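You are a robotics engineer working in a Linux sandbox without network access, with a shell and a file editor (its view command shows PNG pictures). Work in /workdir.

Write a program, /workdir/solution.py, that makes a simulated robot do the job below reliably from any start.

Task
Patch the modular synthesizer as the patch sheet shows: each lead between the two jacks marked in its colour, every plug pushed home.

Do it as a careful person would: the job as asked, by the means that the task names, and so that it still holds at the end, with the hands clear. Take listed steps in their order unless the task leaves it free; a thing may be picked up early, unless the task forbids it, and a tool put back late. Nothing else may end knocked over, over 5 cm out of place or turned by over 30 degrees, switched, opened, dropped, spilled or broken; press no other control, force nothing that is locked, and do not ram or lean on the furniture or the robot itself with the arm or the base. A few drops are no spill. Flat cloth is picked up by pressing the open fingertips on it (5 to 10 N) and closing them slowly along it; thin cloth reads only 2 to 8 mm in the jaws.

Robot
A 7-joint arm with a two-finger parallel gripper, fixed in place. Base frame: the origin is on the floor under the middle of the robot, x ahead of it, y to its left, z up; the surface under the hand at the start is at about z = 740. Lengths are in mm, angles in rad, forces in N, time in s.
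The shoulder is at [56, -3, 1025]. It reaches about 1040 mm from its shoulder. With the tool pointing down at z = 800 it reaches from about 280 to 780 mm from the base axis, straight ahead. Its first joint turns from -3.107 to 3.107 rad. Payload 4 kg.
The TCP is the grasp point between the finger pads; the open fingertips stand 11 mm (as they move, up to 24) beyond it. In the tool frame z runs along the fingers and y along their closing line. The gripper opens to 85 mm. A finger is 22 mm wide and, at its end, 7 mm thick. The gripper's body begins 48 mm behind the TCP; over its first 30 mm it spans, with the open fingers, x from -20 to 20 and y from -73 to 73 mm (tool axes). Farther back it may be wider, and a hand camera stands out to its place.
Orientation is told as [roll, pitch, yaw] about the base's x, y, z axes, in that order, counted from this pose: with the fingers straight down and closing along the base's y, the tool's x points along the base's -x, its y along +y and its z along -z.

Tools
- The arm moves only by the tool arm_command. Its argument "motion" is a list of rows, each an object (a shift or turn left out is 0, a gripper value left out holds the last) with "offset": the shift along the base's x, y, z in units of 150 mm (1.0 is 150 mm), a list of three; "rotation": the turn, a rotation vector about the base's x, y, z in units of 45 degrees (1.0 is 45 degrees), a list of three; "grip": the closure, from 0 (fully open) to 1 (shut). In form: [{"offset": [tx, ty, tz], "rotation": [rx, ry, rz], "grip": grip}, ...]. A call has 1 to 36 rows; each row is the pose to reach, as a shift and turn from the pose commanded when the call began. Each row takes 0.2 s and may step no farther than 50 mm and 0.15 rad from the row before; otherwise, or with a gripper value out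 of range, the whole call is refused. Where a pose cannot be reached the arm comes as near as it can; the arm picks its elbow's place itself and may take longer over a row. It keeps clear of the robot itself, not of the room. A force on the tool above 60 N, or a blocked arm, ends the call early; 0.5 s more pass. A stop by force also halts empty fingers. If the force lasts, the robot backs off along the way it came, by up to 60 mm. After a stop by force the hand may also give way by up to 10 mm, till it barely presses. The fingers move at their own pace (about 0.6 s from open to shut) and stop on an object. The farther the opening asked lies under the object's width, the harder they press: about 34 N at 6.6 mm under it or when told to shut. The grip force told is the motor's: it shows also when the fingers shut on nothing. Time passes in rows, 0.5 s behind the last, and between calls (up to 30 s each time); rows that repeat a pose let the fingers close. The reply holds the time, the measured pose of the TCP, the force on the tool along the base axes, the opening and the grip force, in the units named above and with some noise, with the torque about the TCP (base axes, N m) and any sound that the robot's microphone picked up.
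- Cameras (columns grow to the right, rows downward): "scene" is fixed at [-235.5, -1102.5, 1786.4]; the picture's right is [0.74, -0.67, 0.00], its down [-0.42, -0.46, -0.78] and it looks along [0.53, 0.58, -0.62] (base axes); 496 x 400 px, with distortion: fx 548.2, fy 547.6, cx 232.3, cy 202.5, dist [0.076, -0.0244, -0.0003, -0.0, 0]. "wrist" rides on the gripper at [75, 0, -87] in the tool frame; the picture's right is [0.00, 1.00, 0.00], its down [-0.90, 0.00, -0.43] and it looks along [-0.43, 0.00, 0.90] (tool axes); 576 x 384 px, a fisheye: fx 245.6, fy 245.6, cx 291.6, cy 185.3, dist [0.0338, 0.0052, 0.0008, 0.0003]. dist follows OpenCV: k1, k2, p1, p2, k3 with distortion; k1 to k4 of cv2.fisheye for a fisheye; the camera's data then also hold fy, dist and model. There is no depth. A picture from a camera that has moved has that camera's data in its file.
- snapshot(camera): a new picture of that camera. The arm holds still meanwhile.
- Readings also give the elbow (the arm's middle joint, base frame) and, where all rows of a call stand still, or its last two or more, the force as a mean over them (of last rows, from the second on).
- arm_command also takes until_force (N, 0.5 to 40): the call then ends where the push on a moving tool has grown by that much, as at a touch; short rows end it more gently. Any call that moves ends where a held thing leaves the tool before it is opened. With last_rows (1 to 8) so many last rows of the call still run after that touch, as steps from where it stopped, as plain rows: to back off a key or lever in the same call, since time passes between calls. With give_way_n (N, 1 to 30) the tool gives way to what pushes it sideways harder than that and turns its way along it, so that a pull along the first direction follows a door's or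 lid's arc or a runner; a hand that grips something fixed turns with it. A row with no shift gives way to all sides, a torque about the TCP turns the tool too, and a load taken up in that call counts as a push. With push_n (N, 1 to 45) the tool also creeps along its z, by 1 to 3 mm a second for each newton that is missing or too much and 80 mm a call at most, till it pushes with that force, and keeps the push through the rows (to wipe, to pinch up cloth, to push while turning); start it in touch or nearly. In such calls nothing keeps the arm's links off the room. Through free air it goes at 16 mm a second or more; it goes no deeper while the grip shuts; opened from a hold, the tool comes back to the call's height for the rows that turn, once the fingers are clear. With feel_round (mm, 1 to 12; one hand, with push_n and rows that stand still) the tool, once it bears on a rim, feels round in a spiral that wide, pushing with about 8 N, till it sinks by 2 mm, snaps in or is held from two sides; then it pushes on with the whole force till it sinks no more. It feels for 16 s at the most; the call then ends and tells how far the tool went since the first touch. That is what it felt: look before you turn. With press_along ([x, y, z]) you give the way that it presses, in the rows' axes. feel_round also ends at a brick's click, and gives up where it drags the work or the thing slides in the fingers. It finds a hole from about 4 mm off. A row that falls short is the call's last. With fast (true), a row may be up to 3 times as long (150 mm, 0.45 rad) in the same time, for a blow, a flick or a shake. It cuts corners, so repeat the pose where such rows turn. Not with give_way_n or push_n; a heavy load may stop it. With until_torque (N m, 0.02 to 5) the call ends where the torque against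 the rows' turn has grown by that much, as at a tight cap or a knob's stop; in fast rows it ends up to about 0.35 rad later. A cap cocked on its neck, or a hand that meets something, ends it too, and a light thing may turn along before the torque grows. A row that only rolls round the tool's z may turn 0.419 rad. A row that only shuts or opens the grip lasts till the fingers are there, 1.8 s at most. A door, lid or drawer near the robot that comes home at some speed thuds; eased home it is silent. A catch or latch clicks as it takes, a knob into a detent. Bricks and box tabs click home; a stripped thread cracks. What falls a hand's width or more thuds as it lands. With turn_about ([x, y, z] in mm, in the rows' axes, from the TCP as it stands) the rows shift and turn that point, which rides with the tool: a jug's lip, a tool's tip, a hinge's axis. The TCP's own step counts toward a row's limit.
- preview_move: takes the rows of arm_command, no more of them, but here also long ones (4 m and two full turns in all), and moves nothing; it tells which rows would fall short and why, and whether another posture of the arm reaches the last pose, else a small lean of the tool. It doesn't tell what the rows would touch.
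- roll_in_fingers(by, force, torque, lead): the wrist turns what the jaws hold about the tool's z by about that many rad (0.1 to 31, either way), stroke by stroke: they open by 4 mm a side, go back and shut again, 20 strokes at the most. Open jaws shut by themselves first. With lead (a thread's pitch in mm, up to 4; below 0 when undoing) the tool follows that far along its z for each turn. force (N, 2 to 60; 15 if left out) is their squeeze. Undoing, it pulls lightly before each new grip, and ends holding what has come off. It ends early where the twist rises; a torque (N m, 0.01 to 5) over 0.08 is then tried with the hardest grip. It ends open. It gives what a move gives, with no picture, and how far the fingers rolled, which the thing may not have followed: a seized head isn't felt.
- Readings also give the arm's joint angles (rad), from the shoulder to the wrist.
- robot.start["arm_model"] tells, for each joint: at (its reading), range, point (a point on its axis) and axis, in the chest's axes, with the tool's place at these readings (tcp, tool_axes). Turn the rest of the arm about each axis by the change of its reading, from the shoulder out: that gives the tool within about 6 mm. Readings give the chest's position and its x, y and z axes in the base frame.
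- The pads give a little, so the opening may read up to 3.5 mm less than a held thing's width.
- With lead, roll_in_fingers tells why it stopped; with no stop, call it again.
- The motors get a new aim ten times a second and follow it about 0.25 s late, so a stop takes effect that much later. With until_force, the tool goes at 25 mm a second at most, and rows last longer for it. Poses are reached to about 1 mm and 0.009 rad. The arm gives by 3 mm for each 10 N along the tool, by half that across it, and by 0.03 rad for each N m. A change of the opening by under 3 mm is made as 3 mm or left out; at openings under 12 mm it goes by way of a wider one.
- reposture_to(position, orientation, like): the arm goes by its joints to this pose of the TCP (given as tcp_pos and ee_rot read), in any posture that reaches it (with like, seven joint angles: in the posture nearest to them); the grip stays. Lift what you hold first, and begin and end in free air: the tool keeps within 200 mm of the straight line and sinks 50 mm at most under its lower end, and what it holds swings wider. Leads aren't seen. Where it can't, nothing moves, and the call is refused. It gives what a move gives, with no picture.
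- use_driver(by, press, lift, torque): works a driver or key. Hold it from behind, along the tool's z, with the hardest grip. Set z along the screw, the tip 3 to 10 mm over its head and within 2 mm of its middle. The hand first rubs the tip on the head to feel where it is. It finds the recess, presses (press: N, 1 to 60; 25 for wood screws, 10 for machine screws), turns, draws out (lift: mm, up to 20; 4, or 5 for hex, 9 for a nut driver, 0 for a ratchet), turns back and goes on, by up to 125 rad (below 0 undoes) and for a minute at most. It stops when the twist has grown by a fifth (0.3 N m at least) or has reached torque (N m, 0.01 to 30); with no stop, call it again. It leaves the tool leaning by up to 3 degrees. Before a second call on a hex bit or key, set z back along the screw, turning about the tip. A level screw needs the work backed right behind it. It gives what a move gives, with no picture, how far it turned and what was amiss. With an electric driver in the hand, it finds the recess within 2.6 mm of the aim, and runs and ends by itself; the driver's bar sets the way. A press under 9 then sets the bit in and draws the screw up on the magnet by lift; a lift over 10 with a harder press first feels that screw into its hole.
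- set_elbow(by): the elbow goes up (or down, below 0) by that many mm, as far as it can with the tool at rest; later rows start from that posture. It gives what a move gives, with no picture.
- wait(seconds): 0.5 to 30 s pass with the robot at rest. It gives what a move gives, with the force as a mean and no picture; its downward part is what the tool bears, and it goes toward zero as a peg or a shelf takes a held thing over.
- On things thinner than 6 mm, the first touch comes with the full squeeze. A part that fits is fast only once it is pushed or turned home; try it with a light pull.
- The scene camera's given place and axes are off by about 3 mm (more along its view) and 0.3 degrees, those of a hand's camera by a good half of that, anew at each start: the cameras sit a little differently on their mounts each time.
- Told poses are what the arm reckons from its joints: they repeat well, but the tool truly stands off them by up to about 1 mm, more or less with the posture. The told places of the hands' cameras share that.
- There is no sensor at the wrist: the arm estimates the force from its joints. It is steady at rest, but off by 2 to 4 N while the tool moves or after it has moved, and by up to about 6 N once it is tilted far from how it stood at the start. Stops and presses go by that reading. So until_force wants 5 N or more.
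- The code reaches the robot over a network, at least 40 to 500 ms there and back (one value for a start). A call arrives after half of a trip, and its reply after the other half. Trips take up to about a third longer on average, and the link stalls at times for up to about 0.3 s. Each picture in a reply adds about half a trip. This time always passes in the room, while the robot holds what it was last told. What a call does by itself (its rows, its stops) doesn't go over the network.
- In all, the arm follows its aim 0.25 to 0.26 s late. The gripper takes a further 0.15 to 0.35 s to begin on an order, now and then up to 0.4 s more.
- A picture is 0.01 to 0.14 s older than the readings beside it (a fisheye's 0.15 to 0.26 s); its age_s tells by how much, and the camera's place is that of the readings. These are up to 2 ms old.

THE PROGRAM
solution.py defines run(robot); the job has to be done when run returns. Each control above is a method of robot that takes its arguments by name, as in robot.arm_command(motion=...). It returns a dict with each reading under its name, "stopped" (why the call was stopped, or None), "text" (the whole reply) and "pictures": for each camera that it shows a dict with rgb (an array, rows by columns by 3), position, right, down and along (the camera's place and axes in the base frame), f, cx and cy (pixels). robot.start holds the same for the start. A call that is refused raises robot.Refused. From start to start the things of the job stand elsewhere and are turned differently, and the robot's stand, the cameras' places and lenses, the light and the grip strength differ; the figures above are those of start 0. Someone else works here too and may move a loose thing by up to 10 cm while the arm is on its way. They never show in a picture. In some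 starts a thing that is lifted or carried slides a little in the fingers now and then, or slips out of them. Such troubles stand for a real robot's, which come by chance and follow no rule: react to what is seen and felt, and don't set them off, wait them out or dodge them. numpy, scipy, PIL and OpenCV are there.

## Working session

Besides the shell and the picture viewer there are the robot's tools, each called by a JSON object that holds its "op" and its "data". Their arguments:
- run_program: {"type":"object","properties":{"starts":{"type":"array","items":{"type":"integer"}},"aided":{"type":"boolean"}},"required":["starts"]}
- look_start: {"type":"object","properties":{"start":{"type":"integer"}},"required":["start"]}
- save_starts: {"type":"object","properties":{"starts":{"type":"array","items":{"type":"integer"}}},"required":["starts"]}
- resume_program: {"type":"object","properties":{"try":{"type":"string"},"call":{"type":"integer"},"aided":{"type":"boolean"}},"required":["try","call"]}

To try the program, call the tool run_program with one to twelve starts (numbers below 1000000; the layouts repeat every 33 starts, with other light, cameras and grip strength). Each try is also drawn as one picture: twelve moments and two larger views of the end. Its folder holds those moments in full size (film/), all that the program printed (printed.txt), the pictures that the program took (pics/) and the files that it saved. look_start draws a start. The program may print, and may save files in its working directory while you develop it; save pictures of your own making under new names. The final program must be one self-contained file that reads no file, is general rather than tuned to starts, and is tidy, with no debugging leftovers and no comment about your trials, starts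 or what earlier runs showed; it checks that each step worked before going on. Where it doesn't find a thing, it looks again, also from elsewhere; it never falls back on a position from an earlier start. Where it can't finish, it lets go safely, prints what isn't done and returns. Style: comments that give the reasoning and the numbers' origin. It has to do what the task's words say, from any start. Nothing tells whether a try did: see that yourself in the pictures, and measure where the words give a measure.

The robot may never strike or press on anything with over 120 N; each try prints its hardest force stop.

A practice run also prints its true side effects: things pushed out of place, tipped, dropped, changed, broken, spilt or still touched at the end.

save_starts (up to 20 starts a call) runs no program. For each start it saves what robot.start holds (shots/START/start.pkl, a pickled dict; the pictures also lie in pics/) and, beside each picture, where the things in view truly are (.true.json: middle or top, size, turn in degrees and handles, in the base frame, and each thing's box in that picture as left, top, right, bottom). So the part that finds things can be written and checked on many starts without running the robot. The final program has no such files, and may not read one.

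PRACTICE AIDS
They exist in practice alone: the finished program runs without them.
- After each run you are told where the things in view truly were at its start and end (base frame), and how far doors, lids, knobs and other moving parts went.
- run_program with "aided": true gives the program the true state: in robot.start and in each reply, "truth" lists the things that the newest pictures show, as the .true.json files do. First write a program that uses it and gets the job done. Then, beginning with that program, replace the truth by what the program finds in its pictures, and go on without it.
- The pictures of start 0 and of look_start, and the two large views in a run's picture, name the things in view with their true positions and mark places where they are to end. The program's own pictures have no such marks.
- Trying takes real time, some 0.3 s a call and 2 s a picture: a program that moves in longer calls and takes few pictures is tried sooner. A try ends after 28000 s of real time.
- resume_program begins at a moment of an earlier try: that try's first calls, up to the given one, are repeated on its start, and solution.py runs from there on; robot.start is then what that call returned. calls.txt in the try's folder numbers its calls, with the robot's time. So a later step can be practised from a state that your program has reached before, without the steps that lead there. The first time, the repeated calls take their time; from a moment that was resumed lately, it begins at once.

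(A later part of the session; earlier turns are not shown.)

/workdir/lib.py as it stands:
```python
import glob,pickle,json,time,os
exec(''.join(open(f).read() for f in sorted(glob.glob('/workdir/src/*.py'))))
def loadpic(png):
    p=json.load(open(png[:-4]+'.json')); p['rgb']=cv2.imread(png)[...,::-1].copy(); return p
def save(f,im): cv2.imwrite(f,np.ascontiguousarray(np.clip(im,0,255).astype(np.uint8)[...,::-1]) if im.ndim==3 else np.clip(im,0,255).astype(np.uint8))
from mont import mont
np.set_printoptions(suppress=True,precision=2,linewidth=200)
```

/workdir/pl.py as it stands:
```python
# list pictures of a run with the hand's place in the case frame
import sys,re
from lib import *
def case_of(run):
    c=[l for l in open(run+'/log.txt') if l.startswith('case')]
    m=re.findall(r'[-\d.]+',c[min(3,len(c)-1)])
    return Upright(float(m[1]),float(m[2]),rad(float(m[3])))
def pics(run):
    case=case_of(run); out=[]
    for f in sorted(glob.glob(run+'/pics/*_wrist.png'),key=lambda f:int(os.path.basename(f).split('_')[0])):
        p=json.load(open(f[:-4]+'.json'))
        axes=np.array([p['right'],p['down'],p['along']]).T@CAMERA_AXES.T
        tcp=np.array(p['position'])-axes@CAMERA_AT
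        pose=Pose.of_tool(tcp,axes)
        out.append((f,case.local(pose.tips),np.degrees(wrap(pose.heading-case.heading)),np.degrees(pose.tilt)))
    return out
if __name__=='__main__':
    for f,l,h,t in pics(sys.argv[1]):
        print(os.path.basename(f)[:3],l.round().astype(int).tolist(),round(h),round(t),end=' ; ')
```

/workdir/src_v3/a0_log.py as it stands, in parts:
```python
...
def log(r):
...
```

```bash
cd /workdir && for r in runs/021* runs/022*; do echo -n "$r "; grep '^felt' $r/log.txt | sed 's/\[ */[/' | awk '{gsub(/[][]/,""); u[NR]=$6; d[NR]=$4; z[NR]=$8} END{n=asort(u); asort(d); asort(z); m=int((n+1)/2); print "u",u[m],"depth",d[m],"z",z[m]}' 2>/dev/null || true; done; python3 - <<'E'
import glob,re,numpy as np
for r in sorted(glob.glob('runs/02[12]*')):
    L=open(r+'/log.txt').read()
    a=np.array([[float(x) for x in m.split()] for m in re.findall(r'felt.*off \[(.*?)\]',L)])
    s=[float(x) for x in re.findall(r'depth ([\d.]+) heard: .*snap',L)]
    g=[float(x) for x in re.findall(r'gap \S+ (-?[\d.]+) 0\.[01]',L)]
    sl=[float(x) for x in re.findall(r'slip (-?[\d.]+)',L)]
    print(r,np.median(a,0),np.median(s) if s else None,'gap',np.median(g),max(g),'slip',np.median(sl),np.round(np.percentile(sl,[0,100]),1))
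E
python3 pl.py runs/022_start148 | sed -n 1,14p; ls runs/022_start148/pics | wc -l; du -sh runs
```

```text
runs/021_start102 u 3. depth 10.0 z -1.3
runs/021_start35 u 1. depth 8.7 z -0.8
runs/021_start45 u 1.6 depth 7.1 z -0.1
runs/021_start64 u -0.9 depth 7.8 z -1.
runs/022_start110 u -0.4 depth 9.5 z -0.1
runs/022_start115 u -0.1 depth 8.0 z -1.4
runs/022_start131 u -0.2 depth 9.4 z -1.
runs/022_start148 u 4.4 depth 6.9 z -0.9
runs/022_start152 u -0.7 depth 9.0 z -1.1
runs/022_start78 u -1. depth 8.8 z -1.4
runs/021_start102 [  3.   -10.05  -1.25] 15.0 gap 2.375 3.0 slip -0.30000000000000004 [-1.4  0.6]
runs/021_start35 [ 1.  -8.7 -0.8] 13.95 gap 0.5 1.25 slip 0.1 [-0.7  0.6]
runs/021_start45 [ 1.65 -7.15 -0.1 ] 12.25 gap 0.0 0.5 slip -0.55 [-1.4  0.3]
runs/021_start64 [-0.9  -7.85 -0.95] 13.3 gap 1.125 2.75 slip -1.2 [-2.2  0.1]
runs/022_start110 [-0.4 -9.5 -0.1] 14.7 gap 0.5 1.25 slip 0.44999999999999996 [-0.9  1.3]
runs/022_start115 [-0.1  -8.1  -1.35] 13.4 gap 1.0 1.75 slip -0.7 [-1.2 11.3]
runs/022_start131 [-0.2 -9.4 -1. ] 14.6 gap 0.75 1.75 slip 0.6 [-1.4  4.6]
runs/022_start148 [ 4.45 -6.85 -0.9 ] 12.1 gap 0.5 1.75 slip -1.7 [-2.7  0.1]
runs/022_start152 [-0.65 -9.1  -1.05] 14.1 gap 0.5 1.25 slip 0.2 [-0.2  1.6]
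runs/022_start78 [-1.  -8.9 -1.4] 13.75 gap 0.25 0.75 slip -0.55 [-1.7  1.6]
000 [-220, 184, 1049] 133 0 ; 004 [411, 31, 1065] -1 50 ; 008 [-101, 118, 905] -1 10 ; 010 [-175, 47, 912] 0 10 ; 013 [-289, -32, 912] 0 10 ; 015 [-405, 47, 911] 0 10 ; 018 [206, 48, 913] 0 10 ; 020 [320, -33, 912] 0 10 ; 022 [436, 48, 912] 0 10 ; 025 [111, 123, 906] 0 10 ; 027 [129, 79, 912] 0 10 ; 029 [245, -1, 912] 0 10 ; 032 [360, 79, 912] 0 10 ; 046 [111, 123, 912] 0 10 ; 049 [227, 44, 912] 0 10 ; 051 [342, 123, 912] 0 10 ; 055 [220, 26, 790] -5 10 ; 064 [110, 124, 905] 0 10 ; 077 [124, 148, 912] 0 10 ; 079 [240, 70, 912] 0 10 ; 081 [355, 149, 912] 0 10 ; 094 [101, 163, 912] 0 10 ; 096 [217, 83, 912] 0 10 ; 099 [332, 164, 913] 0 10 ; 103 [213, 61, 790] -34 10 ; 111 [110, 123, 905] 0 10 ; 124 [188, 81, 912] 1 10 ; 126 [303, 2, 912] 0 10 ; 129 [418, 81, 912] 0 10 ; 132 [287, -15, 791] -3 10 ; 140 [109, 123, 905] 0 10 ; 152 [124, 147, 912] 0 10 ; 154 [240, 68, 912] 0 10 ; 156 [355, 148, 912] 0 10 ; 160 [277, 22, 791] -48 10 ; 167 [109, 124, 905] 0 10 ; 179 [245, 84, 912] 0 10 ; 181 [361, 5, 913] 0 10 ; 183 [475, 85, 911] 0 10 ; 187 [346, -11, 791] -3 10 ; 194 [109, 124, 905] 0 10 ; 205 [125, 148, 912] 0 10 ; 207 [240, 69, 912] 0 10 ; 209 [355, 149, 912] 0 10 ; 213 [302, 51, 791] -52 10 ; 220 [110, 124, 905] 0 10 ; 231 [303, 86, 912] 0 10 ; 233 [417, 10, 912] 0 10 ; 235 [507, 107, 912] 0 10 ; 239 [403, -9, 790] -4 10 ; 246 [109, 123, 904] 0 10 ; 257 [124, 148, 912] 0 10 ; 259 [241, 69, 912] 0 10 ; 261 [354, 148, 912] 0 10 ; 265 [192, 103, 790] -34 10 ; 272 [109, 124, 905] 0 10 ; 282 [21, 124, 905] 0 10 ; 284 [46, 124, 905] 0 10 ; 286 [-4, 124, 905] 0 10 ; 288 [79, 200, 912] 0 10 ; 290 [194, 119, 913] 0 10 ; 292 [309, 199, 912] 0 10 ; 294 [165, 178, 912] 0 10 ; 296 [49, 99, 912] 0 10 ; 298 [-64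, 179, 912] 0 10 ; 312 [21, 125, 906] 0 10 ; 314 [47, 125, 904] 0 10 ; 316 [-3, 124, 905] 0 10 ; 319 [113, 209, 912] 0 10 ; 321 [228, 128, 912] 0 10 ; 323 [342, 209, 912] 0 10 ; 325 [165, 179, 912] 0 10 ; 327 [50, 99, 912] 0 10 ; 329 [-64, 179, 912] 0 10 ; 341 [145, 208, 912] 0 10 ; 343 [260, 129, 912] 0 10 ; 345 [375, 209, 912] 0 10 ; 357 [50, 254, 912] 0 10 ; 359 [163, 174, 913] 0 10 ; 361 [279, 254, 912] 0 10 ; 373 [37, 257, 912] 0 10 ; 375 [151, 176, 912] 0 10 ; 377 [267, 256, 912] 0 10 ; 380 [176, 128, 783] -140 10 ; 382 [183, 129, 782] -142 10 ; 391 [20, 125, 904] 0 10 ; 393 [47, 124, 905] 0 10 ; 395 [-3, 124, 906] 0 10 ; 397 [62, 231, 912] 0 10 ; 399 [178, 150, 912] 0 10 ; 401 [292, 230, 912] 0 10 ; 414 [96, 244, 913] 0 10 ; 416 [210, 165, 912] 0 10 ; 418 [325, 244, 912] 0 10 ; 420 [165, 179, 913] 0 10 ; 422 [51, 98, 912] 0 10 ; 424 [-65, 179, 912] 0 10 ; 426 [175, 78, 912] 0 10 ; 428 [290, -1, 912] 0 10 ; 430 [405, 78, 913] 0 10 ; 433 [257, 248, 912] 0 10 ; 435 [143, 167, 912] 0 10 ; 437 [28, 248, 912] 0 10 ; 439 [305, 118, 913] 0 10 ; 441 [420, 39, 912] 0 10 ; 443 [521, 126, 913] 0 10 ; 445 [395, 228, 912] 0 10 ; 447 [281, 149, 913] 0 10 ; 449 [165, 229, 912] 0 10 ; 451 [-35, 178, 912] 0 10 ; 453 [-150, 99, 912] 0 10 ; 455 [-265, 179, 913] 0 10 ; 457 [185, -32, 912] 0 10 ; 460 [284, -84, 912] 0 10 ; 462 [396, -9, 912] 0 10 ; 464 [-224, 79, 912] 0 10 ; 466 [-341, -1, 912] 0 10 ; 468 [-455, 79, 912] 0 10 ; 470 [-51, 192, 912] 0 10 ; 472 [64, 112, 912] 0 10 ; 474 [179, 192, 913] 0 10 ; 486 [145, 208, 912] 0 10 ; 488 [261, 129, 912] 0 10 ; 490 [375, 209, 912] 0 10 ; 492 [166, 178, 913] 0 10 ; 494 [50, 98, 912] 0 10 ; 496 [-64, 179, 912] 0 10 ; 498 [175, 78, 912] 0 10 ; 500 [290, -1, 913] 0 10 ; 502 [406, 78, 911] 0 10 ; 504 [305, 118, 912] 0 10 ; 506 [420, 38, 912]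 0 10 ; 508 [522, 127, 912] 0 10 ; 510 [395, 228, 913] 0 10 ; 513 [280, 148, 912] 0 10 ; 515 [165, 228, 912] 0 10 ; 517 [-35, 179, 913] 0 10 ; 519 [-150, 99, 911] 0 10 ; 521 [-264, 178, 913] 0 10 ; 523 [184, -32, 912] 0 10 ; 525 [284, -83, 912] 0 10 ; 527 [396, -9, 913] 0 10 ; 529 [-225, 79, 911] 0 10 ; 531 [-340, -1, 912] 0 10 ; 533 [-455, 79, 914] 0 10 ; 535 [-51, 192, 911] 0 10 ; 537 [64, 111, 912] 0 10 ; 539 [179, 193, 913] 0 10 ; 551 [146, 208, 912] 0 10 ; 553 [260, 128, 912] 0 10 ; 555 [375, 209, 912] 0 10 ; 557 [166, 178, 912] 0 10 ; 559 [52, 99, 913] 0 10 ; 561 [-65, 179, 912] 0 10 ; 563 [174, 78, 912] 0 10 ; 565 [290, -1, 912] 0 10 ; 567 [405, 78, 913] 0 10 ; 569 [306, 118, 912] 0 10 ; 572 [420, 38, 912] 0 9 ; 574 [523, 127, 913] 0 10 ; 576 [395, 228, 912] 0 10 ; 578 [280, 148, 912] 0 10 ; 580 [166, 229, 912] 0 10 ; 582 [-33, 179, 913] 0 10 ; 584 [-151, 99, 912] 0 10 ; 586 [-264, 179, 912] 0 10 ; 588 [185, -32, 912] 0 10 ; 590 [285, -83, 912] 0 10 ; 592 [396, -9, 912] 0 10 ; 594 [362, 214, 912] 0 10 ; 596 [248, 133, 912] 0 10 ; 598 [133, 213, 912] 0 10 ; 600 [-225, 79, 912] 0 10 ; 602 [-340, -1, 912] 0 10 ; 604 [-455, 79, 912] 0 10 ; 611 [21, 125, 905] 0 10 ; 613 [47, 124, 905] 0 10 ; 615 [-3, 124, 906] 0 10 ; 617 [145, 209, 911] 0 10 ; 619 [260, 128, 912] 0 10 ; 621 [376, 208, 912] 0 10 ; 623 [166, 178, 913] 0 10 ; 625 [50, 99, 912] 0 10 ; 627 [-64, 178, 912] 0 10 ; 629 [175, 78, 913] 0 10 ; 631 [290, -2, 911] 0 10 ; 633 [406, 78, 912] 0 10 ; 635 [304, 118, 913] 0 10 ; 637 [421, 38, 912] 0 10 ; 639 [522, 128, 912] 0 10 ; 641 [395, 228, 912] 0 10 ; 643 [280, 148, 912] 0 10 ; 645 [166, 228, 912] 0 10 ; 648 [-35, 179, 912] 0 10 ; 650 [-150, 98, 912] 0 10 ; 652 [-265, 180, 912] 0 10 ; 654 [185, -32, 912] 0 10 ; 656 [284, -83, 912] 0 10 ; 658 [396, -8, 912] 0 10 ; 660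 [-225, 79, 912] 0 10 ; 662 [-339, -1, 912] 0 10 ; 664 [-455, 79, 913] 0 10 ; 666 [-51, 193, 912] 0 10 ; 668 [65, 112, 912] 0 10 ; 670 [179, 193, 912] 0 10 ; 682 [21, 124, 904] 0 10 ; 684 [47, 125, 905] 0 10 ; 687 [-2, 124, 905] 0 10 ; 689 [144, 209, 911] 0 10 ; 691 [261, 128, 912] 0 10 ; 693 [375, 208, 912] 0 10 ; 695 [165, 179, 912] 0 10 ; 697 [50, 99, 912] 0 10 ; 699 [-64, 179, 913] 0 10 ; 701 [175, 78, 912] 0 10 ; 703 [290, -1, 912] 0 10 ; 705 [405, 79, 913] 0 10 ; 707 [305, 118, 912] 0 10 ; 709 [421, 38, 912] 0 10 ; 711 [523, 128, 913] 0 10 ; 713 [395, 228, 913] 0 10 ; 715 [281, 148, 912] 0 10 ; 717 [166, 229, 911] 0 10 ; 719 [-34, 179, 912] 0 10 ; 721 [-150, 99, 912] 0 10 ; 723 [-264, 179, 912] 0 10 ; 725 [185, -32, 912] 0 10 ; 728 [286, -82, 913] 0 10 ; 730 [396, -9, 912] 0 10 ; 732 [-225, 79, 912] 0 10 ; 734 [-340, 0, 912] 0 10 ; 736 [-454, 79, 912] 0 10 ; 738 [-50, 193, 913] 0 10 ; 740 [65, 113, 911] 0 10 ; 742 [179, 193, 912] 0 10 ; 753 [142, 209, 911] 0 10 ; 755 [257, 128, 912] 0 10 ; 758 [373, 209, 913] 0 10 ; 760 [166, 179, 912] 0 10 ; 762 [50, 99, 912] 0 10 ; 764 [-64, 179, 913] 0 10 ; 766 [176, 79, 912] 0 10 ; 768 [290, -3, 913] 0 10 ; 770 [406, 79, 912] 0 10 ; 772 [305, 119, 912] 0 10 ; 774 [421, 38, 912] 0 10 ; 776 [523, 128, 912] 0 10 ; 778 [395, 229, 913] 0 10 ; 780 [281, 149, 912] 0 10 ; 782 [166, 229, 912] 0 10 ; 784 [-34, 179, 912] 0 10 ; 786 [-150, 99, 912] 0 10 ; 788 [-264, 180, 912] 0 10 ; 790 [184, -32, 912] 0 10 ; 792 [285, -83, 912] 0 10 ; 794 [396, -8, 913] 0 10 ; 796 [358, 217, 912] 0 10 ; 798 [245, 139, 911] 0 10 ; 800 [127, 218, 912] 0 10 ; 803 [-225, 79, 912] 0 10 ; 805 [-339, -1, 913] 0 10 ; 807 [-455, 79, 912] 0 10 ; 809 [-51, 192, 912] 0 10 ; 811 [65, 112, 912] 0 10 ; 813 [179, 193, 912] 0 10 ; 824 [146, 209, 912] 0 10 ; 826 [260, 129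, 912] 0 10 ; 828 [376, 209, 912] 0 10 ; 830 [165, 179, 913] 0 10 ; 832 [51, 98, 912] 0 10 ; 834 [-64, 179, 912] 0 10 ; 836 [176, 79, 912] 0 10 ; 838 [290, -1, 912] 0 10 ; 841 [406, 79, 912] 0 10 ; 843 [305, 118, 912] 0 10 ; 845 [421, 39, 912] 0 10 ; 847 [523, 128, 913] 0 10 ; 849 [396, 228, 912] 0 10 ; 851 [281, 149, 912] 0 10 ; 853 [166, 229, 912] 0 10 ; 855 [-35, 179, 913] 0 10 ; 857 [-149, 99, 912] 0 10 ; 859 [-264, 179, 912] 0 10 ; 861 [186, -31, 912] 0 10 ; 863 [284, -83, 913] 0 10 ; 865 [397, -9, 912] 0 10 ; 867 [363, 213, 911] 0 10 ; 869 [248, 133, 912] 0 10 ; 871 [134, 213, 913] 0 10 ; 873 [-224, 79, 912] 0 10 ; 875 [-340, -1, 912] 0 10 ; 877 [-454, 80, 913] 0 10 ; 879 [-50, 193, 912] 0 10 ; 881 [65, 112, 912] 0 10 ; 883 [179, 193, 913] 0 10 ; 896 [-113, 66, 912] 0 10 ; 898 [-227, -15, 912] 0 10 ; 900 [-342, 65, 912] 0 10 ; 911 [-332, 110, 912] 0 10 ; 913 [-217, 30, 912] 0 10 ; 915 [-102, 110, 912] 0 10 ; 918 [-220, 14, 791] -9 10 ; 926 [-118, 104, 912] 0 10 ; 928 [-233, 23, 912] 0 10 ; 930 [-346, 105, 912] 0 10 ; 933 [-221, 14, 790] -9 10 ; 942 [-117, 104, 912] 0 10 ; 944 [-232, 24, 912] 0 10 ; 946 [-347, 104, 912] 0 10 ; 957 [-341, 154, 912] 0 10 ; 959 [-226, 75, 912] 0 10 ; 961 [-111, 154, 912] 0 10 ; 972 [-349, 196, 912] 0 10 ; 974 [-233, 116, 912] 0 10 ; 976 [-119, 197, 912] 0 10 ; 987 [-354, 232, 912] 0 10 ; 989 [-238, 152, 912] 0 10 ; 992 [-123, 232, 912] 0 10 ; 995 [-238, 131, 791] -10 10 ; 100 [-109, 124, 905] 0 10 ; 101 [-125, 148, 912] 0 10 ; 101 [-240, 69, 913] 0 10 ; 101 [-354, 149, 912] 0 10 ; 101 [-251, 84, 791] 50 10 ; 102 [-111, 124, 905] 0 10 ; 103 [-229, 61, 912] 0 10 ; 103 [-344, -18, 912] 0 10 ; 104 [-457, 61, 912] 0 10 ; 104 [-329, -34, 791] -2 10 ; 105 [-110, 124, 905] 0 10 ; 106 [-126, 147, 912] 0 10 ; 106 [-240, 68, 912] 0 10 ; 106 [-354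, 149, 912] 0 10 ; 107 [-127, 181, 912] 0 10 ; 107 [-243, 102, 912] 0 10 ; 108 [-357, 182, 912] 0 10 ; 108 [-245, 85, 790] 48 10 ; 109 [-111, 123, 905] 0 10 ; 110 [-171, 56, 915] 0 11 ; 110 [-285, -16, 911] 0 10 ; 110 [-400, 63, 913] 0 10 ; 110 [-270, -32, 790] -3 10 ; 111 [-111, 125, 905] 0 10 ; 112 [-126, 148, 912] 0 10 ; 112 [-240, 69, 912] 0 10 ; 112 [-355, 149, 913] 0 10 ; 113 [-278, 5, 790] 34 10 ; 114 [-111, 123, 904] 0 10 ; 115 [-107, 122, 905] 0 10 ; 115 [0, 125, 905] 0 10 ; 115 [105, 124, 905] 0 10 ; 115 [22, 125, 905] 0 10 ; 115 [46, 125, 905] 0 10 ; 116 [-4, 125, 905] 0 10 ; 116 [146, 208, 913] 0 10 ; 116 [260, 128, 911] 0 10 ; 116 [375, 209, 913] 0 10 ; 116 [165, 179, 912] 0 10 ; 117 [52, 99, 912] 0 10 ; 117 [-65, 180, 912] 0 10 ; 117 [174, 78, 912] 0 10 ; 117 [290, -1, 912] 0 10 ; 117 [405, 79, 912] 0 10 ; 118 [305, 119, 913] 0 10 ; 118 [421, 39, 912] 0 10 ; 118 [522, 128, 912] 0 10 ; 118 [395, 228, 912] 0 10 ; 118 [280, 149, 912] 0 10 ; 119 [165, 229, 912] 0 10 ; 119 [-35, 179, 912] 0 10 ; 119 [-150, 98, 912] 0 10 ; 119 [-265, 180, 912] 0 10 ; 119 [185, -31, 911] 0 10 ; 120 [285, -83, 913] 0 10 ; 120 [396, -8, 912] 0 10 ; 120 [-225, 79, 912] 0 10 ; 120 [-340, -1, 913] 0 10 ; 120 [-454, 78, 911] 0 10 ; 121 [-52, 193, 912] 0 10 ; 121 [65, 113, 913] 0 10 ; 121 [179, 193, 912] 0 10 ; 122 [141, 209, 912] 0 10 ; 122 [257, 128, 912] 0 10 ; 123 [372, 210, 912] 0 10 ; 123 [165, 179, 912] 0 10 ; 123 [51, 99, 912] 0 10 ; 123 [-65, 178, 913] 0 10 ; 123 [176, 79, 912] 0 10 ; 124 [290, -1, 912] 0 10 ; 124 [405, 78, 912] 0 10 ; 124 [304, 118, 912] 0 10 ; 124 [421, 39, 914] 0 10 ; 124 [521, 127, 911] 0 10 ; 125 [396, 229, 912] 0 10 ; 125 [280, 149, 912] 0 10 ; 125 [165, 230, 912] 0 10 ; 125 [-35, 178, 912] 0 10 ; 125 [-150, 100, 912] 0 10 ; 126 [-264, 179, 912] 0 10 ; 126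 [184, -31, 912] 0 10 ; 126 [285, -83, 912] 0 10 ; 126 [396, -9, 913] 0 10 ; 126 [358, 217, 912] 0 10 ; 127 [243, 137, 912] 0 10 ; 127 [128, 217, 912] 0 10 ; 127 [-225, 79, 912] 0 10 ; 127 [-340, -1, 912] 0 10 ; 127 [-455, 79, 912] 0 10 ; 128 [-52, 192, 911] 0 10 ; 128 [65, 113, 912] 0 10 ; 128 [179, 193, 913] 0 10 ; 129 [145, 208, 912] 0 10 ; 129 [260, 129, 913] 0 10 ; 130 [376, 208, 912] 0 10 ; 130 [165, 179, 912] 0 10 ; 130 [50, 98, 913] 0 10 ; 130 [-65, 180, 912] 0 10 ; 130 [175, 79, 912] 0 10 ; 131 [290, -1, 912] 0 10 ; 131 [405, 78, 913] 0 10 ; 131 [341, 238, 912] 0 10 ; 131 [226, 157, 912] 0 10 ; 131 [111, 237, 912] 0 10 ; 132 [305, 118, 913] 0 10 ; 132 [420, 39, 911] 0 10 ; 132 [523, 128, 913] 0 10 ; 132 [395, 228, 912] 0 10 ; 132 [280, 149, 913] 0 10 ; 133 [165, 230, 912] 0 10 ; 133 [-35, 178, 912] 0 10 ; 133 [-149, 99, 912] 0 10 ; 133 [-265, 179, 912] 0 10 ; 133 [184, -32, 912] 0 10 ; 134 [285, -82, 912] 0 10 ; 134 [397, -9, 913] 0 10 ; 134 [-225, 79, 912] 0 10 ; 134 [-340, -1, 912] 0 10 ; 134 [-455, 79, 912] 0 10 ; 135 [-51, 193, 913] 0 10 ; 135 [64, 112, 913] 0 10 ; 135 [179, 193, 912] 0 10 ; 136 [145, 209, 912] 0 10 ; 136 [260, 129, 912] 0 10 ; 137 [375, 209, 912] 0 10 ; 137 [165, 178, 913] 0 10 ; 137 [50, 99, 912] 0 10 ; 137 [-64, 179, 912] 0 10 ; 137 [175, 79, 912] 0 10 ; 138 [290, -1, 912] 0 10 ; 138 [405, 78, 912] 0 10 ; 138 [305, 118, 912] 0 10 ; 138 [421, 39, 911] 0 10 ; 138 [522, 128, 913] 0 10 ; 139 [339, 241, 912] 0 10 ; 139 [224, 161, 912] 0 10 ; 139 [110, 241, 912] 0 10 ; 139 [165, 229, 913] 0 10 ; 139 [280, 149, 912] 0 10 ; 140 [395, 229, 912] 0 10 ; 140 [-35, 179, 913] 0 10 ; 140 [-150, 99, 912] 0 10 ; 140 [-265, 179, 912] 0 10 ; 140 [185, -31, 912] 0 10 ; 141 [285, -84, 913] 0 10 ; 141 [396, -8, 912] 0 10 ; 141 [-225, 79, 912] 0 10 ; 141 [-340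, -1, 912] 0 10 ; 141 [-455, 79, 913] 0 10 ; 142 [22, 124, 905] 0 10 ; 142 [46, 123, 905] 0 10 ; 142 [-3, 125, 905] 0 10 ; 143 [145, 209, 912] 0 10 ; 143 [261, 129, 912] 0 10 ; 143 [375, 209, 912] 0 10 ; 143 [165, 178, 913] 0 10 ; 143 [50, 99, 912] 0 10 ; 144 [-64, 178, 913] 0 10 ; 144 [174, 78, 912] 0 10 ; 144 [290, -1, 911] 0 10 ; 144 [405, 78, 913] 0 10 ; 144 [305, 118, 911] 0 10 ; 145 [420, 38, 912] 0 10 ; 145 [522, 128, 912] 0 10 ; 145 [339, 241, 912] 0 10 ; 145 [224, 161, 913] 0 10 ; 145 [109, 241, 911] 0 10 ; 146 [165, 228, 912] 0 10 ; 146 [280, 149, 913] 0 10 ; 146 [395, 229, 912] 0 10 ; 146 [-35, 179, 912] 0 10 ; 146 [-150, 98, 912] 0 10 ; 147 [-265, 179, 912] 0 10 ; 147 [186, -31, 913] 0 10 ; 147 [284, -83, 912] 0 10 ; 147 [396, -8, 912] 0 10 ; 148 [-225, 79, 913] 0 10 ; 148 [-340, -1, 911] 0 10 ; 148 [-455, 79, 913] 0 10 ; 148 [-51, 192, 912] 0 10 ; 148 [64, 113, 912] 0 10 ; 149 [179, 193, 912] 0 10 ; 150 [145, 209, 912] 0 10 ; 150 [261, 128, 912] 0 10 ; 150 [374, 208, 913] 0 10 ; 150 [165, 178, 912] 0 10 ; 150 [50, 99, 912] 0 10 ; 151 [-64, 179, 912] 0 10 ; 151 [175, 78, 912] 0 10 ; 151 [290, -2, 912] 0 10 ; 151 [405, 78, 912] 0 10 ; 151 [305, 119, 912] 0 10 ; 152 [420, 38, 912] 0 10 ; 152 [522, 127, 912] 0 10 ; 152 [395, 228, 9< truncated 20235 characters >, -1, 912] 0 10 ; 325 [404, 78, 912] 0 10 ; 326 [306, 119, 913] 0 10 ; 326 [420, 39, 912] 0 10 ; 326 [522, 127, 912] 0 10 ; 326 [394, 229, 913] 0 10 ; 326 [280, 149, 912] 0 10 ; 327 [166, 229, 912] 0 10 ; 327 [-36, 178, 913] 0 10 ; 327 [-150, 99, 912] 0 10 ; 327 [-265, 179, 912] 0 10 ; 327 [185, -31, 912] 0 10 ; 328 [285, -83, 912] 0 10 ; 328 [395, -9, 912] 0 10 ; 328 [355, 215, 913] 0 10 ; 328 [240, 134, 912] 0 10 ; 328 [126, 214, 912] 0 10 ; 329 [-224, 79, 913] 0 10 ; 329 [-340, -1, 912] 0 10 ; 329 [-455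, 79, 912] 0 10 ; 330 [21, 124, 905] 0 10 ; 330 [46, 124, 904] 0 10 ; 330 [-4, 125, 905] 0 10 ; 330 [145, 208, 912] 0 10 ; 330 [260, 129, 912] 0 10 ; 331 [375, 208, 913] 0 10 ; 331 [166, 179, 912] 0 10 ; 331 [51, 99, 912] 0 10 ; 331 [-65, 178, 912] 0 10 ; 332 [175, 78, 913] 0 10 ; 332 [290, -2, 911] 0 10 ; 332 [405, 78, 913] 0 10 ; 332 [305, 118, 912] 0 10 ; 332 [420, 39, 912] 0 10 ; 333 [521, 126, 911] 0 10 ; 333 [396, 228, 913] 0 10 ; 333 [280, 148, 912] 0 10 ; 333 [165, 229, 912] 0 10 ; 333 [-35, 178, 912] 0 10 ; 334 [-150, 99, 912] 0 10 ; 334 [-265, 179, 913] 0 10 ; 334 [185, -32, 912] 0 10 ; 334 [285, -83, 912] 0 10 ; 334 [396, -9, 912] 0 10 ; 335 [355, 213, 912] 0 10 ; 335 [241, 133, 912] 0 10 ; 335 [126, 213, 912] 0 10 ; 335 [-225, 78, 912] 0 10 ; 335 [-339, -1, 912] 0 10 ; 336 [-455, 79, 912] 0 10 ; 336 [-51, 193, 913] 0 10 ; 336 [64, 113, 911] 0 10 ; 336 [179, 192, 913] 0 10 ; 337 [145, 207, 912] 0 10 ; 337 [260, 128, 912] 0 10 ; 338 [375, 208, 913] 0 10 ; 338 [165, 178, 912] 0 10 ; 338 [50, 98, 912] 0 10 ; 338 [-65, 178, 912] 0 10 ; 338 [113, 230, 912] 0 10 ; 339 [229, 149, 912] 0 10 ; 339 [343, 230, 912] 0 10 ; 339 [405, 78, 912] 0 10 ; 339 [290, -1, 913] 0 10 ; 339 [175, 78, 912] 0 10 ; 340 [112, 232, 912] 0 10 ; 340 [227, 151, 912] 0 10 ; 340 [342, 232, 913] 0 10 ; 340 [305, 118, 912] 0 10 ; 340 [420, 39, 912] 0 10 ; 341 [522, 127, 912] 0 10 ; 341 [395, 228, 913] 0 10 ; 341 [280, 148, 912] 0 10 ; 341 [166, 228, 912] 0 10 ; 341 [-35, 179, 912] 0 10 ; 342 [-150, 99, 911] 0 10 ; 342 [-265, 179, 913] 0 10 ; 342 [185, -32, 912] 0 10 ; 342 [284, -83, 912] 0 10 ; 342 [396, -8, 912] 0 10 ; 343 [362, 212, 913] 0 10 ; 343 [248, 131, 912] 0 10 ; 343 [134, 212, 912] 0 10 ; 343 [-226, 79, 912] 0 10 ; 343 [-340, -1, 912] 0 10 ; 344 [-455, 79, 913] 0 10 ; 344 [-51, 193, 912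] 0 10 ; 344 [63, 112, 912] 0 10 ; 344 [178, 193, 913] 0 10 ; 345 [146, 208, 912] 0 10 ; 346 [260, 129, 912] 0 10 ; 346 [375, 208, 912] 0 10 ; 346 [165, 178, 913] 0 10 ; 346 [50, 98, 911] 0 10 ; 346 [-65, 179, 912] 0 10 ; 347 [174, 78, 913] 0 10 ; 347 [290, -1, 911] 0 10 ; 347 [406, 78, 912] 0 10 ; 347 [305, 118, 912] 0 10 ; 347 [420, 39, 912] 0 10 ; 348 [522, 127, 912] 0 10 ; 348 [396, 229, 912] 0 10 ; 348 [280, 148, 913] 0 10 ; 348 [165, 228, 912] 0 10 ; 348 [-35, 179, 912] 0 10 ; 349 [-150, 99, 912] 0 10 ; 349 [-265, 179, 912] 0 10 ; 349 [184, -32, 913] 0 10 ; 349 [284, -83, 911] 0 10 ; 349 [396, -8, 912] 0 10 ; 350 [-224, 79, 912] 0 10 ; 350 [-341, -1, 912] 0 10 ; 350 [-454, 79, 912] 0 10 ; 350 [-52, 193, 912] 0 10 ; 350 [63, 112, 913] 0 10 ; 351 [180, 192, 912] 0 10 ; 352 [144, 208, 912] 0 10 ; 352 [260, 128, 912] 0 10 ; 352 [375, 209, 912] 0 10 ; 352 [165, 178, 912] 0 10 ; 353 [49, 99, 912] 0 10 ; 353 [-64, 179, 912] 0 10 ; 353 [106, 239, 912] 0 10 ; 353 [221, 158, 912] 0 10 ; 353 [336, 240, 912] 0 10 ; 354 [405, 78, 912] 0 10 ; 354 [290, -1, 912] 0 10 ; 354 [175, 78, 912] 0 10 ; 354 [106, 242, 913] 0 10 ; 354 [221, 161, 912] 0 10 ; 355 [335, 242, 913] 0 10 ; 355 [305, 118, 912] 0 10 ; 355 [420, 38, 912] 0 10 ; 355 [522, 128, 912] 0 10 ; 355 [338, 241, 912] 0 10 ; 356 [222, 160, 912] 0 10 ; 356 [109, 241, 912] 0 10 ; 356 [165, 228, 912] 0 10 ; 356 [280, 148, 912] 0 10 ; 356 [395, 228, 912] 0 10 ; 357 [-35, 179, 912] 0 10 ; 357 [-150, 99, 912] 0 10 ; 357 [-265, 179, 913] 0 10 ; 357 [184, -32, 912] 0 10 ; 357 [285, -83, 912] 0 10 ; 358 [396, -8, 913] 0 10 ; 358 [-225, 78, 912] 0 10 ; 358 [-340, -1, 912] 0 10 ; 358 [-455, 78, 912] 0 10 ; 359 [22, 124, 905] 0 10 ; 359 [46, 124, 905] 0 10 ; 359 [-4, 124, 905] 0 10 ; 359 [146, 208, 912] 0 10 ; 360 [260, 129, 912] 0 10 ;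 360 [375, 208, 912] 0 10 ; 360 [166, 179, 912] 0 10 ; 360 [49, 99, 912] 0 10 ; 360 [-65, 179, 913] 0 10 ; 361 [106, 239, 911] 0 10 ; 361 [222, 159, 913] 0 10 ; 361 [336, 239, 912] 0 10 ; 361 [407, 79, 912] 0 10 ; 361 [289, -2, 913] 0 10 ; 362 [175, 79, 912] 0 10 ; 362 [105, 242, 912] 0 10 ; 362 [220, 162, 913] 0 10 ; 362 [335, 242, 911] 0 10 ; 362 [305, 118, 912] 0 10 ; 363 [420, 38, 912] 0 10 ; 363 [522, 128, 912] 0 10 ; 363 [335, 241, 912] 0 10 ; 363 [220, 162, 913] 0 10 ; 363 [105, 241, 912] 0 10 ; 364 [165, 229, 912] 0 10 ; 364 [279, 148, 913] 0 10 ; 364 [395, 229, 912] 0 10 ; 364 [-36, 179, 913] 0 10 ; 364 [-150, 98, 912] 0 10 ; 365 [-265, 180, 913] 0 10 ; 365 [184, -31, 912] 0 10 ; 365 [284, -84, 912] 0 10 ; 365 [397, -9, 912] 0 10 ; 365 [361, 217, 912] 0 10 ; 366 [247, 136, 912] 0 10 ; 366 [131, 216, 912] 0 10 ; 366 [-225, 78, 912] 0 10 ; 366 [-341, 0, 911] 0 10 ; 366 [-455, 78, 912] 0 10 ; 367 [-53, 192, 912] 0 10 ; 367 [64, 114, 912] 0 10 ; 367 [179, 192, 912] 0 10 ; 368 [144, 209, 912] 0 10 ; 368 [260, 128, 912] 0 10 ; 369 [375, 209, 913] 0 10 ; 369 [165, 178, 912] 0 10 ; 369 [49, 99, 912] 0 10 ; 369 [-65, 179, 912] 0 10 ; 369 [108, 236, 912] 0 10 ; 370 [222, 154, 912] 0 10 ; 370 [338, 235, 912] 0 10 ; 370 [404, 79, 912] 0 10 ; 370 [290, -2, 913] 0 10 ; 370 [176, 79, 912] 0 10 ; 371 [106, 238, 912] 0 10 ; 371 [221, 158, 912] 0 10 ; 371 [335, 238, 912] 0 10 ; 371 [305, 118, 912] 0 10 ; 371 [420, 39, 912] 0 10 ; 372 [522, 128, 913] 0 10 ; 372 [395, 229, 912] 0 10 ; 372 [280, 149, 912] 0 10 ; 372 [165, 228, 912] 0 10 ; 372 [-35, 179, 913] 0 10 ; 373 [-150, 99, 911] 0 10 ; 373 [-265, 179, 912] 0 10 ; 373 [185, -32, 912] 0 10 ; 373 [285, -83, 912] 0 10 ; 373 [395, -9, 912] 0 10 ; 374 [-225, 79, 912] 0 10 ; 374 [-340, -1, 912] 0 10 ; 374 [-455, 79, 912] 0 10 ; 374 [-51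, 193, 913] 0 10 ; 374 [64, 114, 912] 0 10 ; 375 [179, 192, 912] 0 10 ; 376 [145, 209, 912] 0 10 ; 376 [260, 129, 912] 0 10 ; 376 [375, 209, 912] 0 10 ; 376 [165, 180, 912] 0 10 ; 376 [50, 98, 912] 0 10 ; 377 [-65, 179, 912] 0 10 ; 377 [175, 78, 912] 0 10 ; 377 [290, -1, 912] 0 10 ; 377 [404, 78, 912] 0 10 ; 377 [335, 247, 913] 0 10 ; 378 [220, 166, 912] 0 10 ; 378 [105, 248, 912] 0 10 ; 378 [305, 118, 912] 0 10 ; 378 [420, 39, 912] 0 10 ; 378 [522, 128, 913] 0 10 ; 379 [395, 228, 912] 0 10 ; 379 [280, 149, 912] 0 10 ; 379 [164, 229, 912] 0 10 ; 379 [-35, 179, 912] 0 10 ; 379 [-150, 99, 912] 0 10 ; 380 [-265, 179, 913] 0 10 ; 380 [185, -31, 911] 0 10 ; 380 [285, -84, 913] 0 10 ; 380 [396, -9, 912] 0 10 ; 380 [-225, 79, 912] 0 10 ; 381 [-340, -1, 911] 0 10 ; 381 [-456, 79, 912] 0 10 ; 381 [-51, 193, 913] 0 10 ; 381 [65, 113, 912] 0 10 ; 381 [179, 193, 912] 0 10 ; 383 [145, 210, 913] 0 10 ; 383 [260, 129, 912] 0 10 ; 383 [375, 209, 912] 0 10 ; 383 [164, 179, 913] 0 10 ; 383 [49, 99, 912] 0 10 ; 384 [-64, 179, 912] 0 10 ; 384 [113, 230, 913] 0 10 ; 384 [227, 150, 912] 0 10 ; 384 [342, 230, 912] 0 10 ; 384 [406, 79, 913] 0 10 ; 385 [290, -1, 912] 0 10 ; 385 [175, 79, 912] 0 10 ; 385 [111, 231, 912] 0 10 ; 385 [227, 151, 913] 0 10 ; 385 [341, 231, 912] 0 10 ; 386 [305, 118, 912] 0 10 ; 386 [420, 40, 912] 0 10 ; 386 [522, 127, 913] 0 10 ; 386 [395, 228, 912] 0 10 ; 386 [280, 149, 913] 0 10 ; 387 [164, 228, 912] 0 10 ; 387 [-35, 178, 912] 0 10 ; 387 [-151, 99, 912] 0 10 ; 387 [-264, 179, 913] 0 10 ; 387 [184, -31, 912] 0 10 ; 388 [284, -83, 913] 0 10 ; 388 [396, -9, 912] 0 10 ; 388 [345, 223, 912] 0 10 ; 388 [230, 143, 912] 0 10 ; 388 [117, 223, 912] 0 10 ; 389 [-226, 79, 912] 0 10 ; 389 [-340, 0, 912] 0 10 ; 389 [-456, 78, 912] 0 10 ; 390 [22, 124, 905] 0 10 ; 390 [47, 124, 904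] 0 10 ; 390 [-4, 125, 906] 0 10 ; 390 [144, 209, 912] 0 10 ; 390 [260, 129, 912] 0 10 ; 391 [375, 209, 912] 0 10 ; 391 [164, 179, 912] 0 10 ; 391 [50, 99, 912] 0 10 ; 391 [-65, 178, 913] 0 10 ; 391 [113, 230, 912] 0 10 ; 392 [228, 150, 912] 0 10 ; 392 [342, 230, 912] 0 10 ; 392 [405, 78, 913] 0 10 ; 392 [289, -2, 912] 0 10 ; 392 [175, 78, 912] 0 10 ; 393 [111, 231, 912] 0 10 ; 393 [227, 151, 912] 0 10 ; 393 [341, 231, 913] 0 10 ; 393 [304, 118, 912] 0 10 ; 393 [420, 39, 912] 0 10 ; 394 [521, 127, 913] 0 10 ; 394 [395, 229, 912] 0 10 ; 394 [280, 148, 913] 0 10 ; 394 [164, 228, 912] 0 10 ; 394 [-36, 178, 913] 0 10 ; 395 [-149, 98, 912] 0 10 ; 395 [-266, 178, 912] 0 10 ; 395 [185, -32, 912] 0 10 ; 395 [285, -84, 913] 0 10 ; 395 [396, -9, 912] 0 10 ; 396 [363, 209, 912] 0 10 ; 396 [249, 128, 912] 0 10 ; 396 [134, 208, 911] 0 10 ; 396 [-225, 78, 912] 0 10 ; 396 [-341, -3, 912] 0 10 ; 397 [-455, 78, 912] 0 10 ; 397 [-52, 192, 913] 0 10 ; 397 [64, 112, 912] 0 10 ; 397 [178, 193, 912] 0 10 ; 398 [144, 207, 912] 0 10 ; 399 [260, 128, 912] 0 10 ; 399 [374, 208, 912] 0 10 ; 399 [165, 179, 913] 0 10 ; 399 [49, 98, 912] 0 10 ; 399 [-64, 178, 912] 0 10 ; 400 [111, 232, 911] 0 10 ; 400 [226, 151, 913] 0 10 ; 400 [342, 232, 912] 0 10 ; 400 [404, 78, 912] 0 10 ; 400 [290, -1, 912] 0 10 ; 401 [175, 78, 912] 0 10 ; 401 [110, 232, 913] 0 10 ; 401 [226, 152, 912] 0 10 ; 401 [340, 232, 912] 0 10 ; 401 [305, 119, 913] 0 10 ; 402 [420, 39, 911] 0 10 ; 402 [521, 126, 913] 0 10 ; 402 [394, 229, 912] 0 10 ; 402 [280, 149, 913] 0 10 ; 402 [164, 228, 911] 0 10 ; 403 [-36, 179, 912] 0 10 ; 403 [-150, 98, 912] 0 10 ; 403 [-265, 178, 912] 0 10 ; 403 [185, -32, 912] 0 10 ; 403 [285, -83, 913] 0 10 ; 404 [396, -9, 912] 0 10 ; 404 [-226, 77, 911] 0 10 ; 404 [-340, -2, 913] 0 10 ; 404 [-455, 78, 911] 0 10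 ; 404 [-52, 192, 913] 0 10 ; 405 [64, 111, 912] 0 10 ; 405 [178, 193, 913] 0 10 ; 406 [144, 207, 912] 0 10 ; 406 [260, 128, 912] 0 10 ; 406 [374, 209, 911] 0 10 ; 406 [165, 179, 913] 0 10 ; 407 [49, 98, 912] 0 10 ; 407 [-65, 178, 912] 0 10 ; 407 [109, 232, 913] 0 10 ; 407 [224, 153, 912] 0 10 ; 407 [339, 233, 912] 0 10 ; 408 [405, 79, 912] 0 10 ; 408 [289, -2, 912] 0 10 ; 408 [175, 78, 913] 0 10 ; 408 [108, 233, 912] 0 10 ; 408 [223, 154, 912] 0 10 ; 409 [338, 234, 912] 0 10 ; 409 [304, 118, 913] 0 10 ; 409 [419, 38, 913] 0 10 ; 409 [522, 127, 912] 0 10 ; 410 [395, 229, 912] 0 10 ; 410 [279, 148, 912] 0 10 ; 410 [165, 228, 912] 0 10 ; 410 [-36, 178, 912] 0 10 ; 410 [-150, 98, 912] 0 10 ; 411 [-265, 178, 912] 0 10 ; 411 [185, -32, 912] 0 10 ; 411 [284, -83, 913] 0 10 ; 411 [397, -8, 912] 0 10 ; 411 [343, 225, 912] 0 10 ; 412 [228, 145, 912] 0 10 ; 412 [114, 226, 912] 0 10 ; 412 [-226, 78, 912] 0 10 ; 412 [-340, -2, 912] 0 10 ; 412 [-455, 77, 913] 0 10 ; 413 [-52, 192, 911] 0 10 ; 413 [64, 112, 912] 0 10 ; 413 [178, 193, 913] 0 10 ; 414 [144, 208, 912] 0 10 ; 414 [260, 129, 912] 0 10 ; 414 [373, 208, 912] 0 10 ; 415 [165, 178, 912] 0 10 ; 415 [49, 98, 912] 0 10 ; 415 [-65, 178, 912] 0 10 ; 415 [175, 78, 912] 0 10 ; 415 [290, -1, 912] 0 10 ; 416 [404, 78, 912] 0 10 ; 416 [340, 230, 912] 0 10 ; 416 [225, 150, 912] 0 10 ; 416 [110, 231, 912] 0 10 ; 416 [304, 118, 912] 0 10 ; 417 [420, 39, 912] 0 10 ; 417 [522, 127, 912] 0 10 ; 417 [394, 228, 912] 0 10 ; 417 [280, 148, 913] 0 10 ; 417 [164, 229, 912] 0 10 ; 418 [-36, 178, 912] 0 10 ; 418 [-151, 98, 913] 0 10 ; 418 [-265, 178, 912] 0 10 ; 418 [185, -31, 912] 0 10 ; 418 [284, -84, 912] 0 10 ; 419 [397, -8, 912] 0 10 ; 419 [344, 222, 912] 0 10 ; 419 [229, 143, 913] 0 10 ; 419 [115, 222, 912] 0 10 ; 419 [-226, 77, 912] 0 10 ; 420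 [-340, -2, 912] 0 10 ; 420 [-455, 77, 912] 0 10 ; 420 [21, 124, 905] 0 10 ; 421 [46, 124, 905] 0 10 ; 421 [-4, 125, 906] 0 10 ; 421 [145, 208, 912] 0 10 ; 421 [260, 128, 912] 0 10 ; 421 [375, 208, 913] 0 10 ; 422 [165, 178, 912] 0 10 ; 422 [50, 99, 911] 0 10 ; 422 [-64, 179, 912] 0 10 ; 422 [175, 78, 912] 0 10 ; 422 [290, -1, 912] 0 10 ; 423 [405, 79, 912] 0 10 ; 423 [340, 231, 912] 0 10 ; 423 [225, 151, 912] 0 10 ; 423 [110, 232, 912] 0 10 ; 423 [305, 118, 912] 0 10 ; 424 [420, 39, 913] 0 10 ; 424 [522, 128, 912] 0 10 ; 424 [395, 228, 912] 0 10 ; 424 [280, 149, 913] 0 10 ; 424 [165, 229, 912] 0 10 ; 425 [-35, 179, 912] 0 10 ; 425 [-150, 99, 912] 0 10 ; 425 [-264, 179, 912] 0 10 ; 425 [185, -31, 912] 0 10 ; 425 [285, -84, 913] 0 10 ; 426 [396, -8, 912] 0 10 ; 426 [344, 222, 912] 0 10 ; 426 [229, 142, 913] 0 10 ; 426 [115, 223, 912] 0 10 ; 426 [-225, 79, 912] 0 10 ; 427 [-339, -1, 912] 0 10 ; 427 [-455, 79, 912] 0 10 ; 427 [-51, 193, 912] 0 10 ; 427 [65, 113, 912] 0 10 ; 427 [179, 193, 912] 0 10 ; 429 [146, 209, 912] 0 10 ; 429 [260, 128, 912] 0 10 ; 429 [375, 209, 912] 0 10 ; 429 [165, 178, 913] 0 10 ; 429 [50, 99, 912] 0 10 ; 430 [-65, 179, 912] 0 10 ; 430 [128, 211, 912] 0 10 ; 430 [242, 131, 912] 0 10 ; 430 [357, 212, 912] 0 10 ; 430 [405, 78, 912] 0 10 ; 431 [290, -2, 913] 0 10 ; 431 [175, 79, 912] 0 10 ; 431 [127, 213, 912] 0 10 ; 431 [242, 132, 912] 0 10 ; 431 [357, 213, 913] 0 10 ; 432 [305, 118, 912] 0 10 ; 432 [420, 39, 912] 0 10 ; 432 [522, 128, 913] 0 10 ; 432 [395, 229, 912] 0 10 ; 432 [281, 148, 912] 0 10 ; 433 [165, 229, 913] 0 10 ; 433 [-35, 178, 912] 0 10 ; 433 [-150, 99, 912] 0 10 ; 433 [-265, 179, 912] 0 10 ; 433 [186, -31, 912] 0 10 ; 434 [285, -84, 912] 0 10 ; 434 [397, -8, 912] 0 10 ; 434 [356, 211, 913] 0 10 ; 434 [242, 131, 912] 0 10 ; 434 [127, 211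, 912] 0 10 ; 435 [-225, 79, 913] 0 10 ; 435 [-340, -1, 912] 0 10 ; 435 [-455, 78, 913] 0 10 ; 435 [-51, 193, 912] 0 10 ; 435 [64, 113, 913] 0 10 ; 436 [178, 193, 912] 0 10 ; 437 [144, 209, 912] 0 10 ; 437 [260, 129, 912] 0 10 ; 437 [375, 208, 912] 0 10 ; 437 [165, 178, 912] 0 10 ; 438 [50, 99, 912] 0 10 ; 438 [-64, 179, 912] 0 10 ; 438 [175, 79, 912] 0 10 ; 438 [290, -1, 913] 0 10 ; 438 [405, 78, 912] 0 10 ; 439 [336, 235, 912] 0 10 ; 439 [223, 156, 912] 0 10 ; 439 [108, 236, 912] 0 10 ; 439 [305, 118, 912] 0 10 ; 439 [420, 38, 913] 0 10 ; 440 [522, 128, 912] 0 10 ; 440 [395, 229, 912] 0 10 ; 440 [280, 149, 913] 0 10 ; 440 [166, 228, 912] 0 10 ; 440 [-35, 179, 912] 0 10 ; 441 [-150, 99, 913] 0 10 ; 441 [-264, 178, 911] 0 10 ; 441 [185, -31, 914] 0 10 ; 441 [284, -83, 912] 0 10 ; 441 [397, -8, 913] 0 10 ; 442 [-224, 79, 912] 0 10 ; 442 [-340, -1, 912] 0 10 ; 442 [-455, 78, 913] 0 10 ; 442 [-51, 192, 912] 0 10 ; 442 [65, 113, 912] 0 10 ; 443 [179, 193, 912] 0 10 ; 444 [144, 208, 912] 0 10 ; 444 [260, 129, 912] 0 10 ; 444 [375, 209, 912] 0 10 ; 444 [166, 179, 912] 0 10 ; 444 [51, 99, 912] 0 10 ; 445 [-65, 179, 912] 0 10 ; 445 [110, 229, 912] 0 10 ; 445 [227, 150, 913] 0 10 ; 445 [341, 230, 912] 0 10 ; 445 [406, 79, 913] 0 10 ; 446 [290, -1, 912] 0 10 ; 446 [175, 78, 912] 0 10 ; 446 [304, 118, 912] 0 10 ; 446 [419, 39, 912] 0 10 ; 446 [523, 127, 913] 0 10 ; 447 [395, 229, 911] 0 10 ; 447 [281, 149, 913] 0 10 ; 447 [165, 228, 912] 0 10 ; 447 [-34, 179, 912] 0 10 ; 447 [-150, 99, 912] 0 10 ; 448 [-265, 179, 913] 0 10 ; 448 [184, -32, 913] 0 10 ; 448 [285, -83, 912] 0 10 ; 448 [396, -8, 912] 0 10 ; 448 [360, 212, 913] 0 10 ; 449 [245, 132, 912] 0 10 ; 449 [130, 212, 912] 0 10 ; 449 [-224, 78, 912] 0 10 ; 449 [-339, 0, 912] 0 10 ; 449 [-455, 79, 912] 0 10 ; 450 [-108, 124, 905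] 0 10 ; 450 [0, 124, 905] 0 10 ; 450 [107, 124, 905] 0 10 ; 3662
1.8G	runs
```

```bash
cd /workdir && cat mont.py; python3 - <<'E'
import cv2,numpy as np
r='runs/022_start148/pics/'
ims=[cv2.imread(r+f'{i:03d}_wrist.png') for i in (259,265,619,1157 if 0 else 621)]
ims=[cv2.resize(i[0:300,100:480],None,fx=2,fy=2,interpolation=cv2.INTER_CUBIC) for i in ims]
cv2.imwrite('v/a.png',np.vstack([np.hstack(ims[:2]),np.hstack(ims[2:])]))
E
grep -n "notes" runs/022_start148/log.txt | sed -n '11,13p;30,34p' | cut -c1-250
```

```text
import sys, cv2, numpy as np
def mont(files, out, cols=3, scale=1.0, crop=None):
    ims=[]
    for f in files:
        im=cv2.imread(f) if isinstance(f,str) else f
        if crop: im=im[crop[1]:crop[3],crop[0]:crop[2]]
        im=cv2.resize(im,None,fx=scale,fy=scale,interpolation=cv2.INTER_CUBIC)
        ims.append(im)
    h=max(i.shape[0] for i in ims); w=max(i.shape[1] for i in ims)
    rows=(len(ims)+cols-1)//cols
    M=np.zeros((rows*h,cols*w,3),np.uint8)
    for k,i in enumerate(ims):
        M[k//cols*h:k//cols*h+i.shape[0],k%cols*w:k%cols*w+i.shape[1]]=i
    cv2.imwrite(out,M)
if __name__=='__main__':
    mont(sys.argv[4:],sys.argv[1],int(sys.argv[2]),float(sys.argv[3]))
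303:notes 
307:notes [ 0.91  0.71  0.02  9.69  2.91 -0.02] [-19.  49. 755.] 28
335:notes 
488:notes 
492:notes 
496:notes 
500:notes 
504:notes 
```

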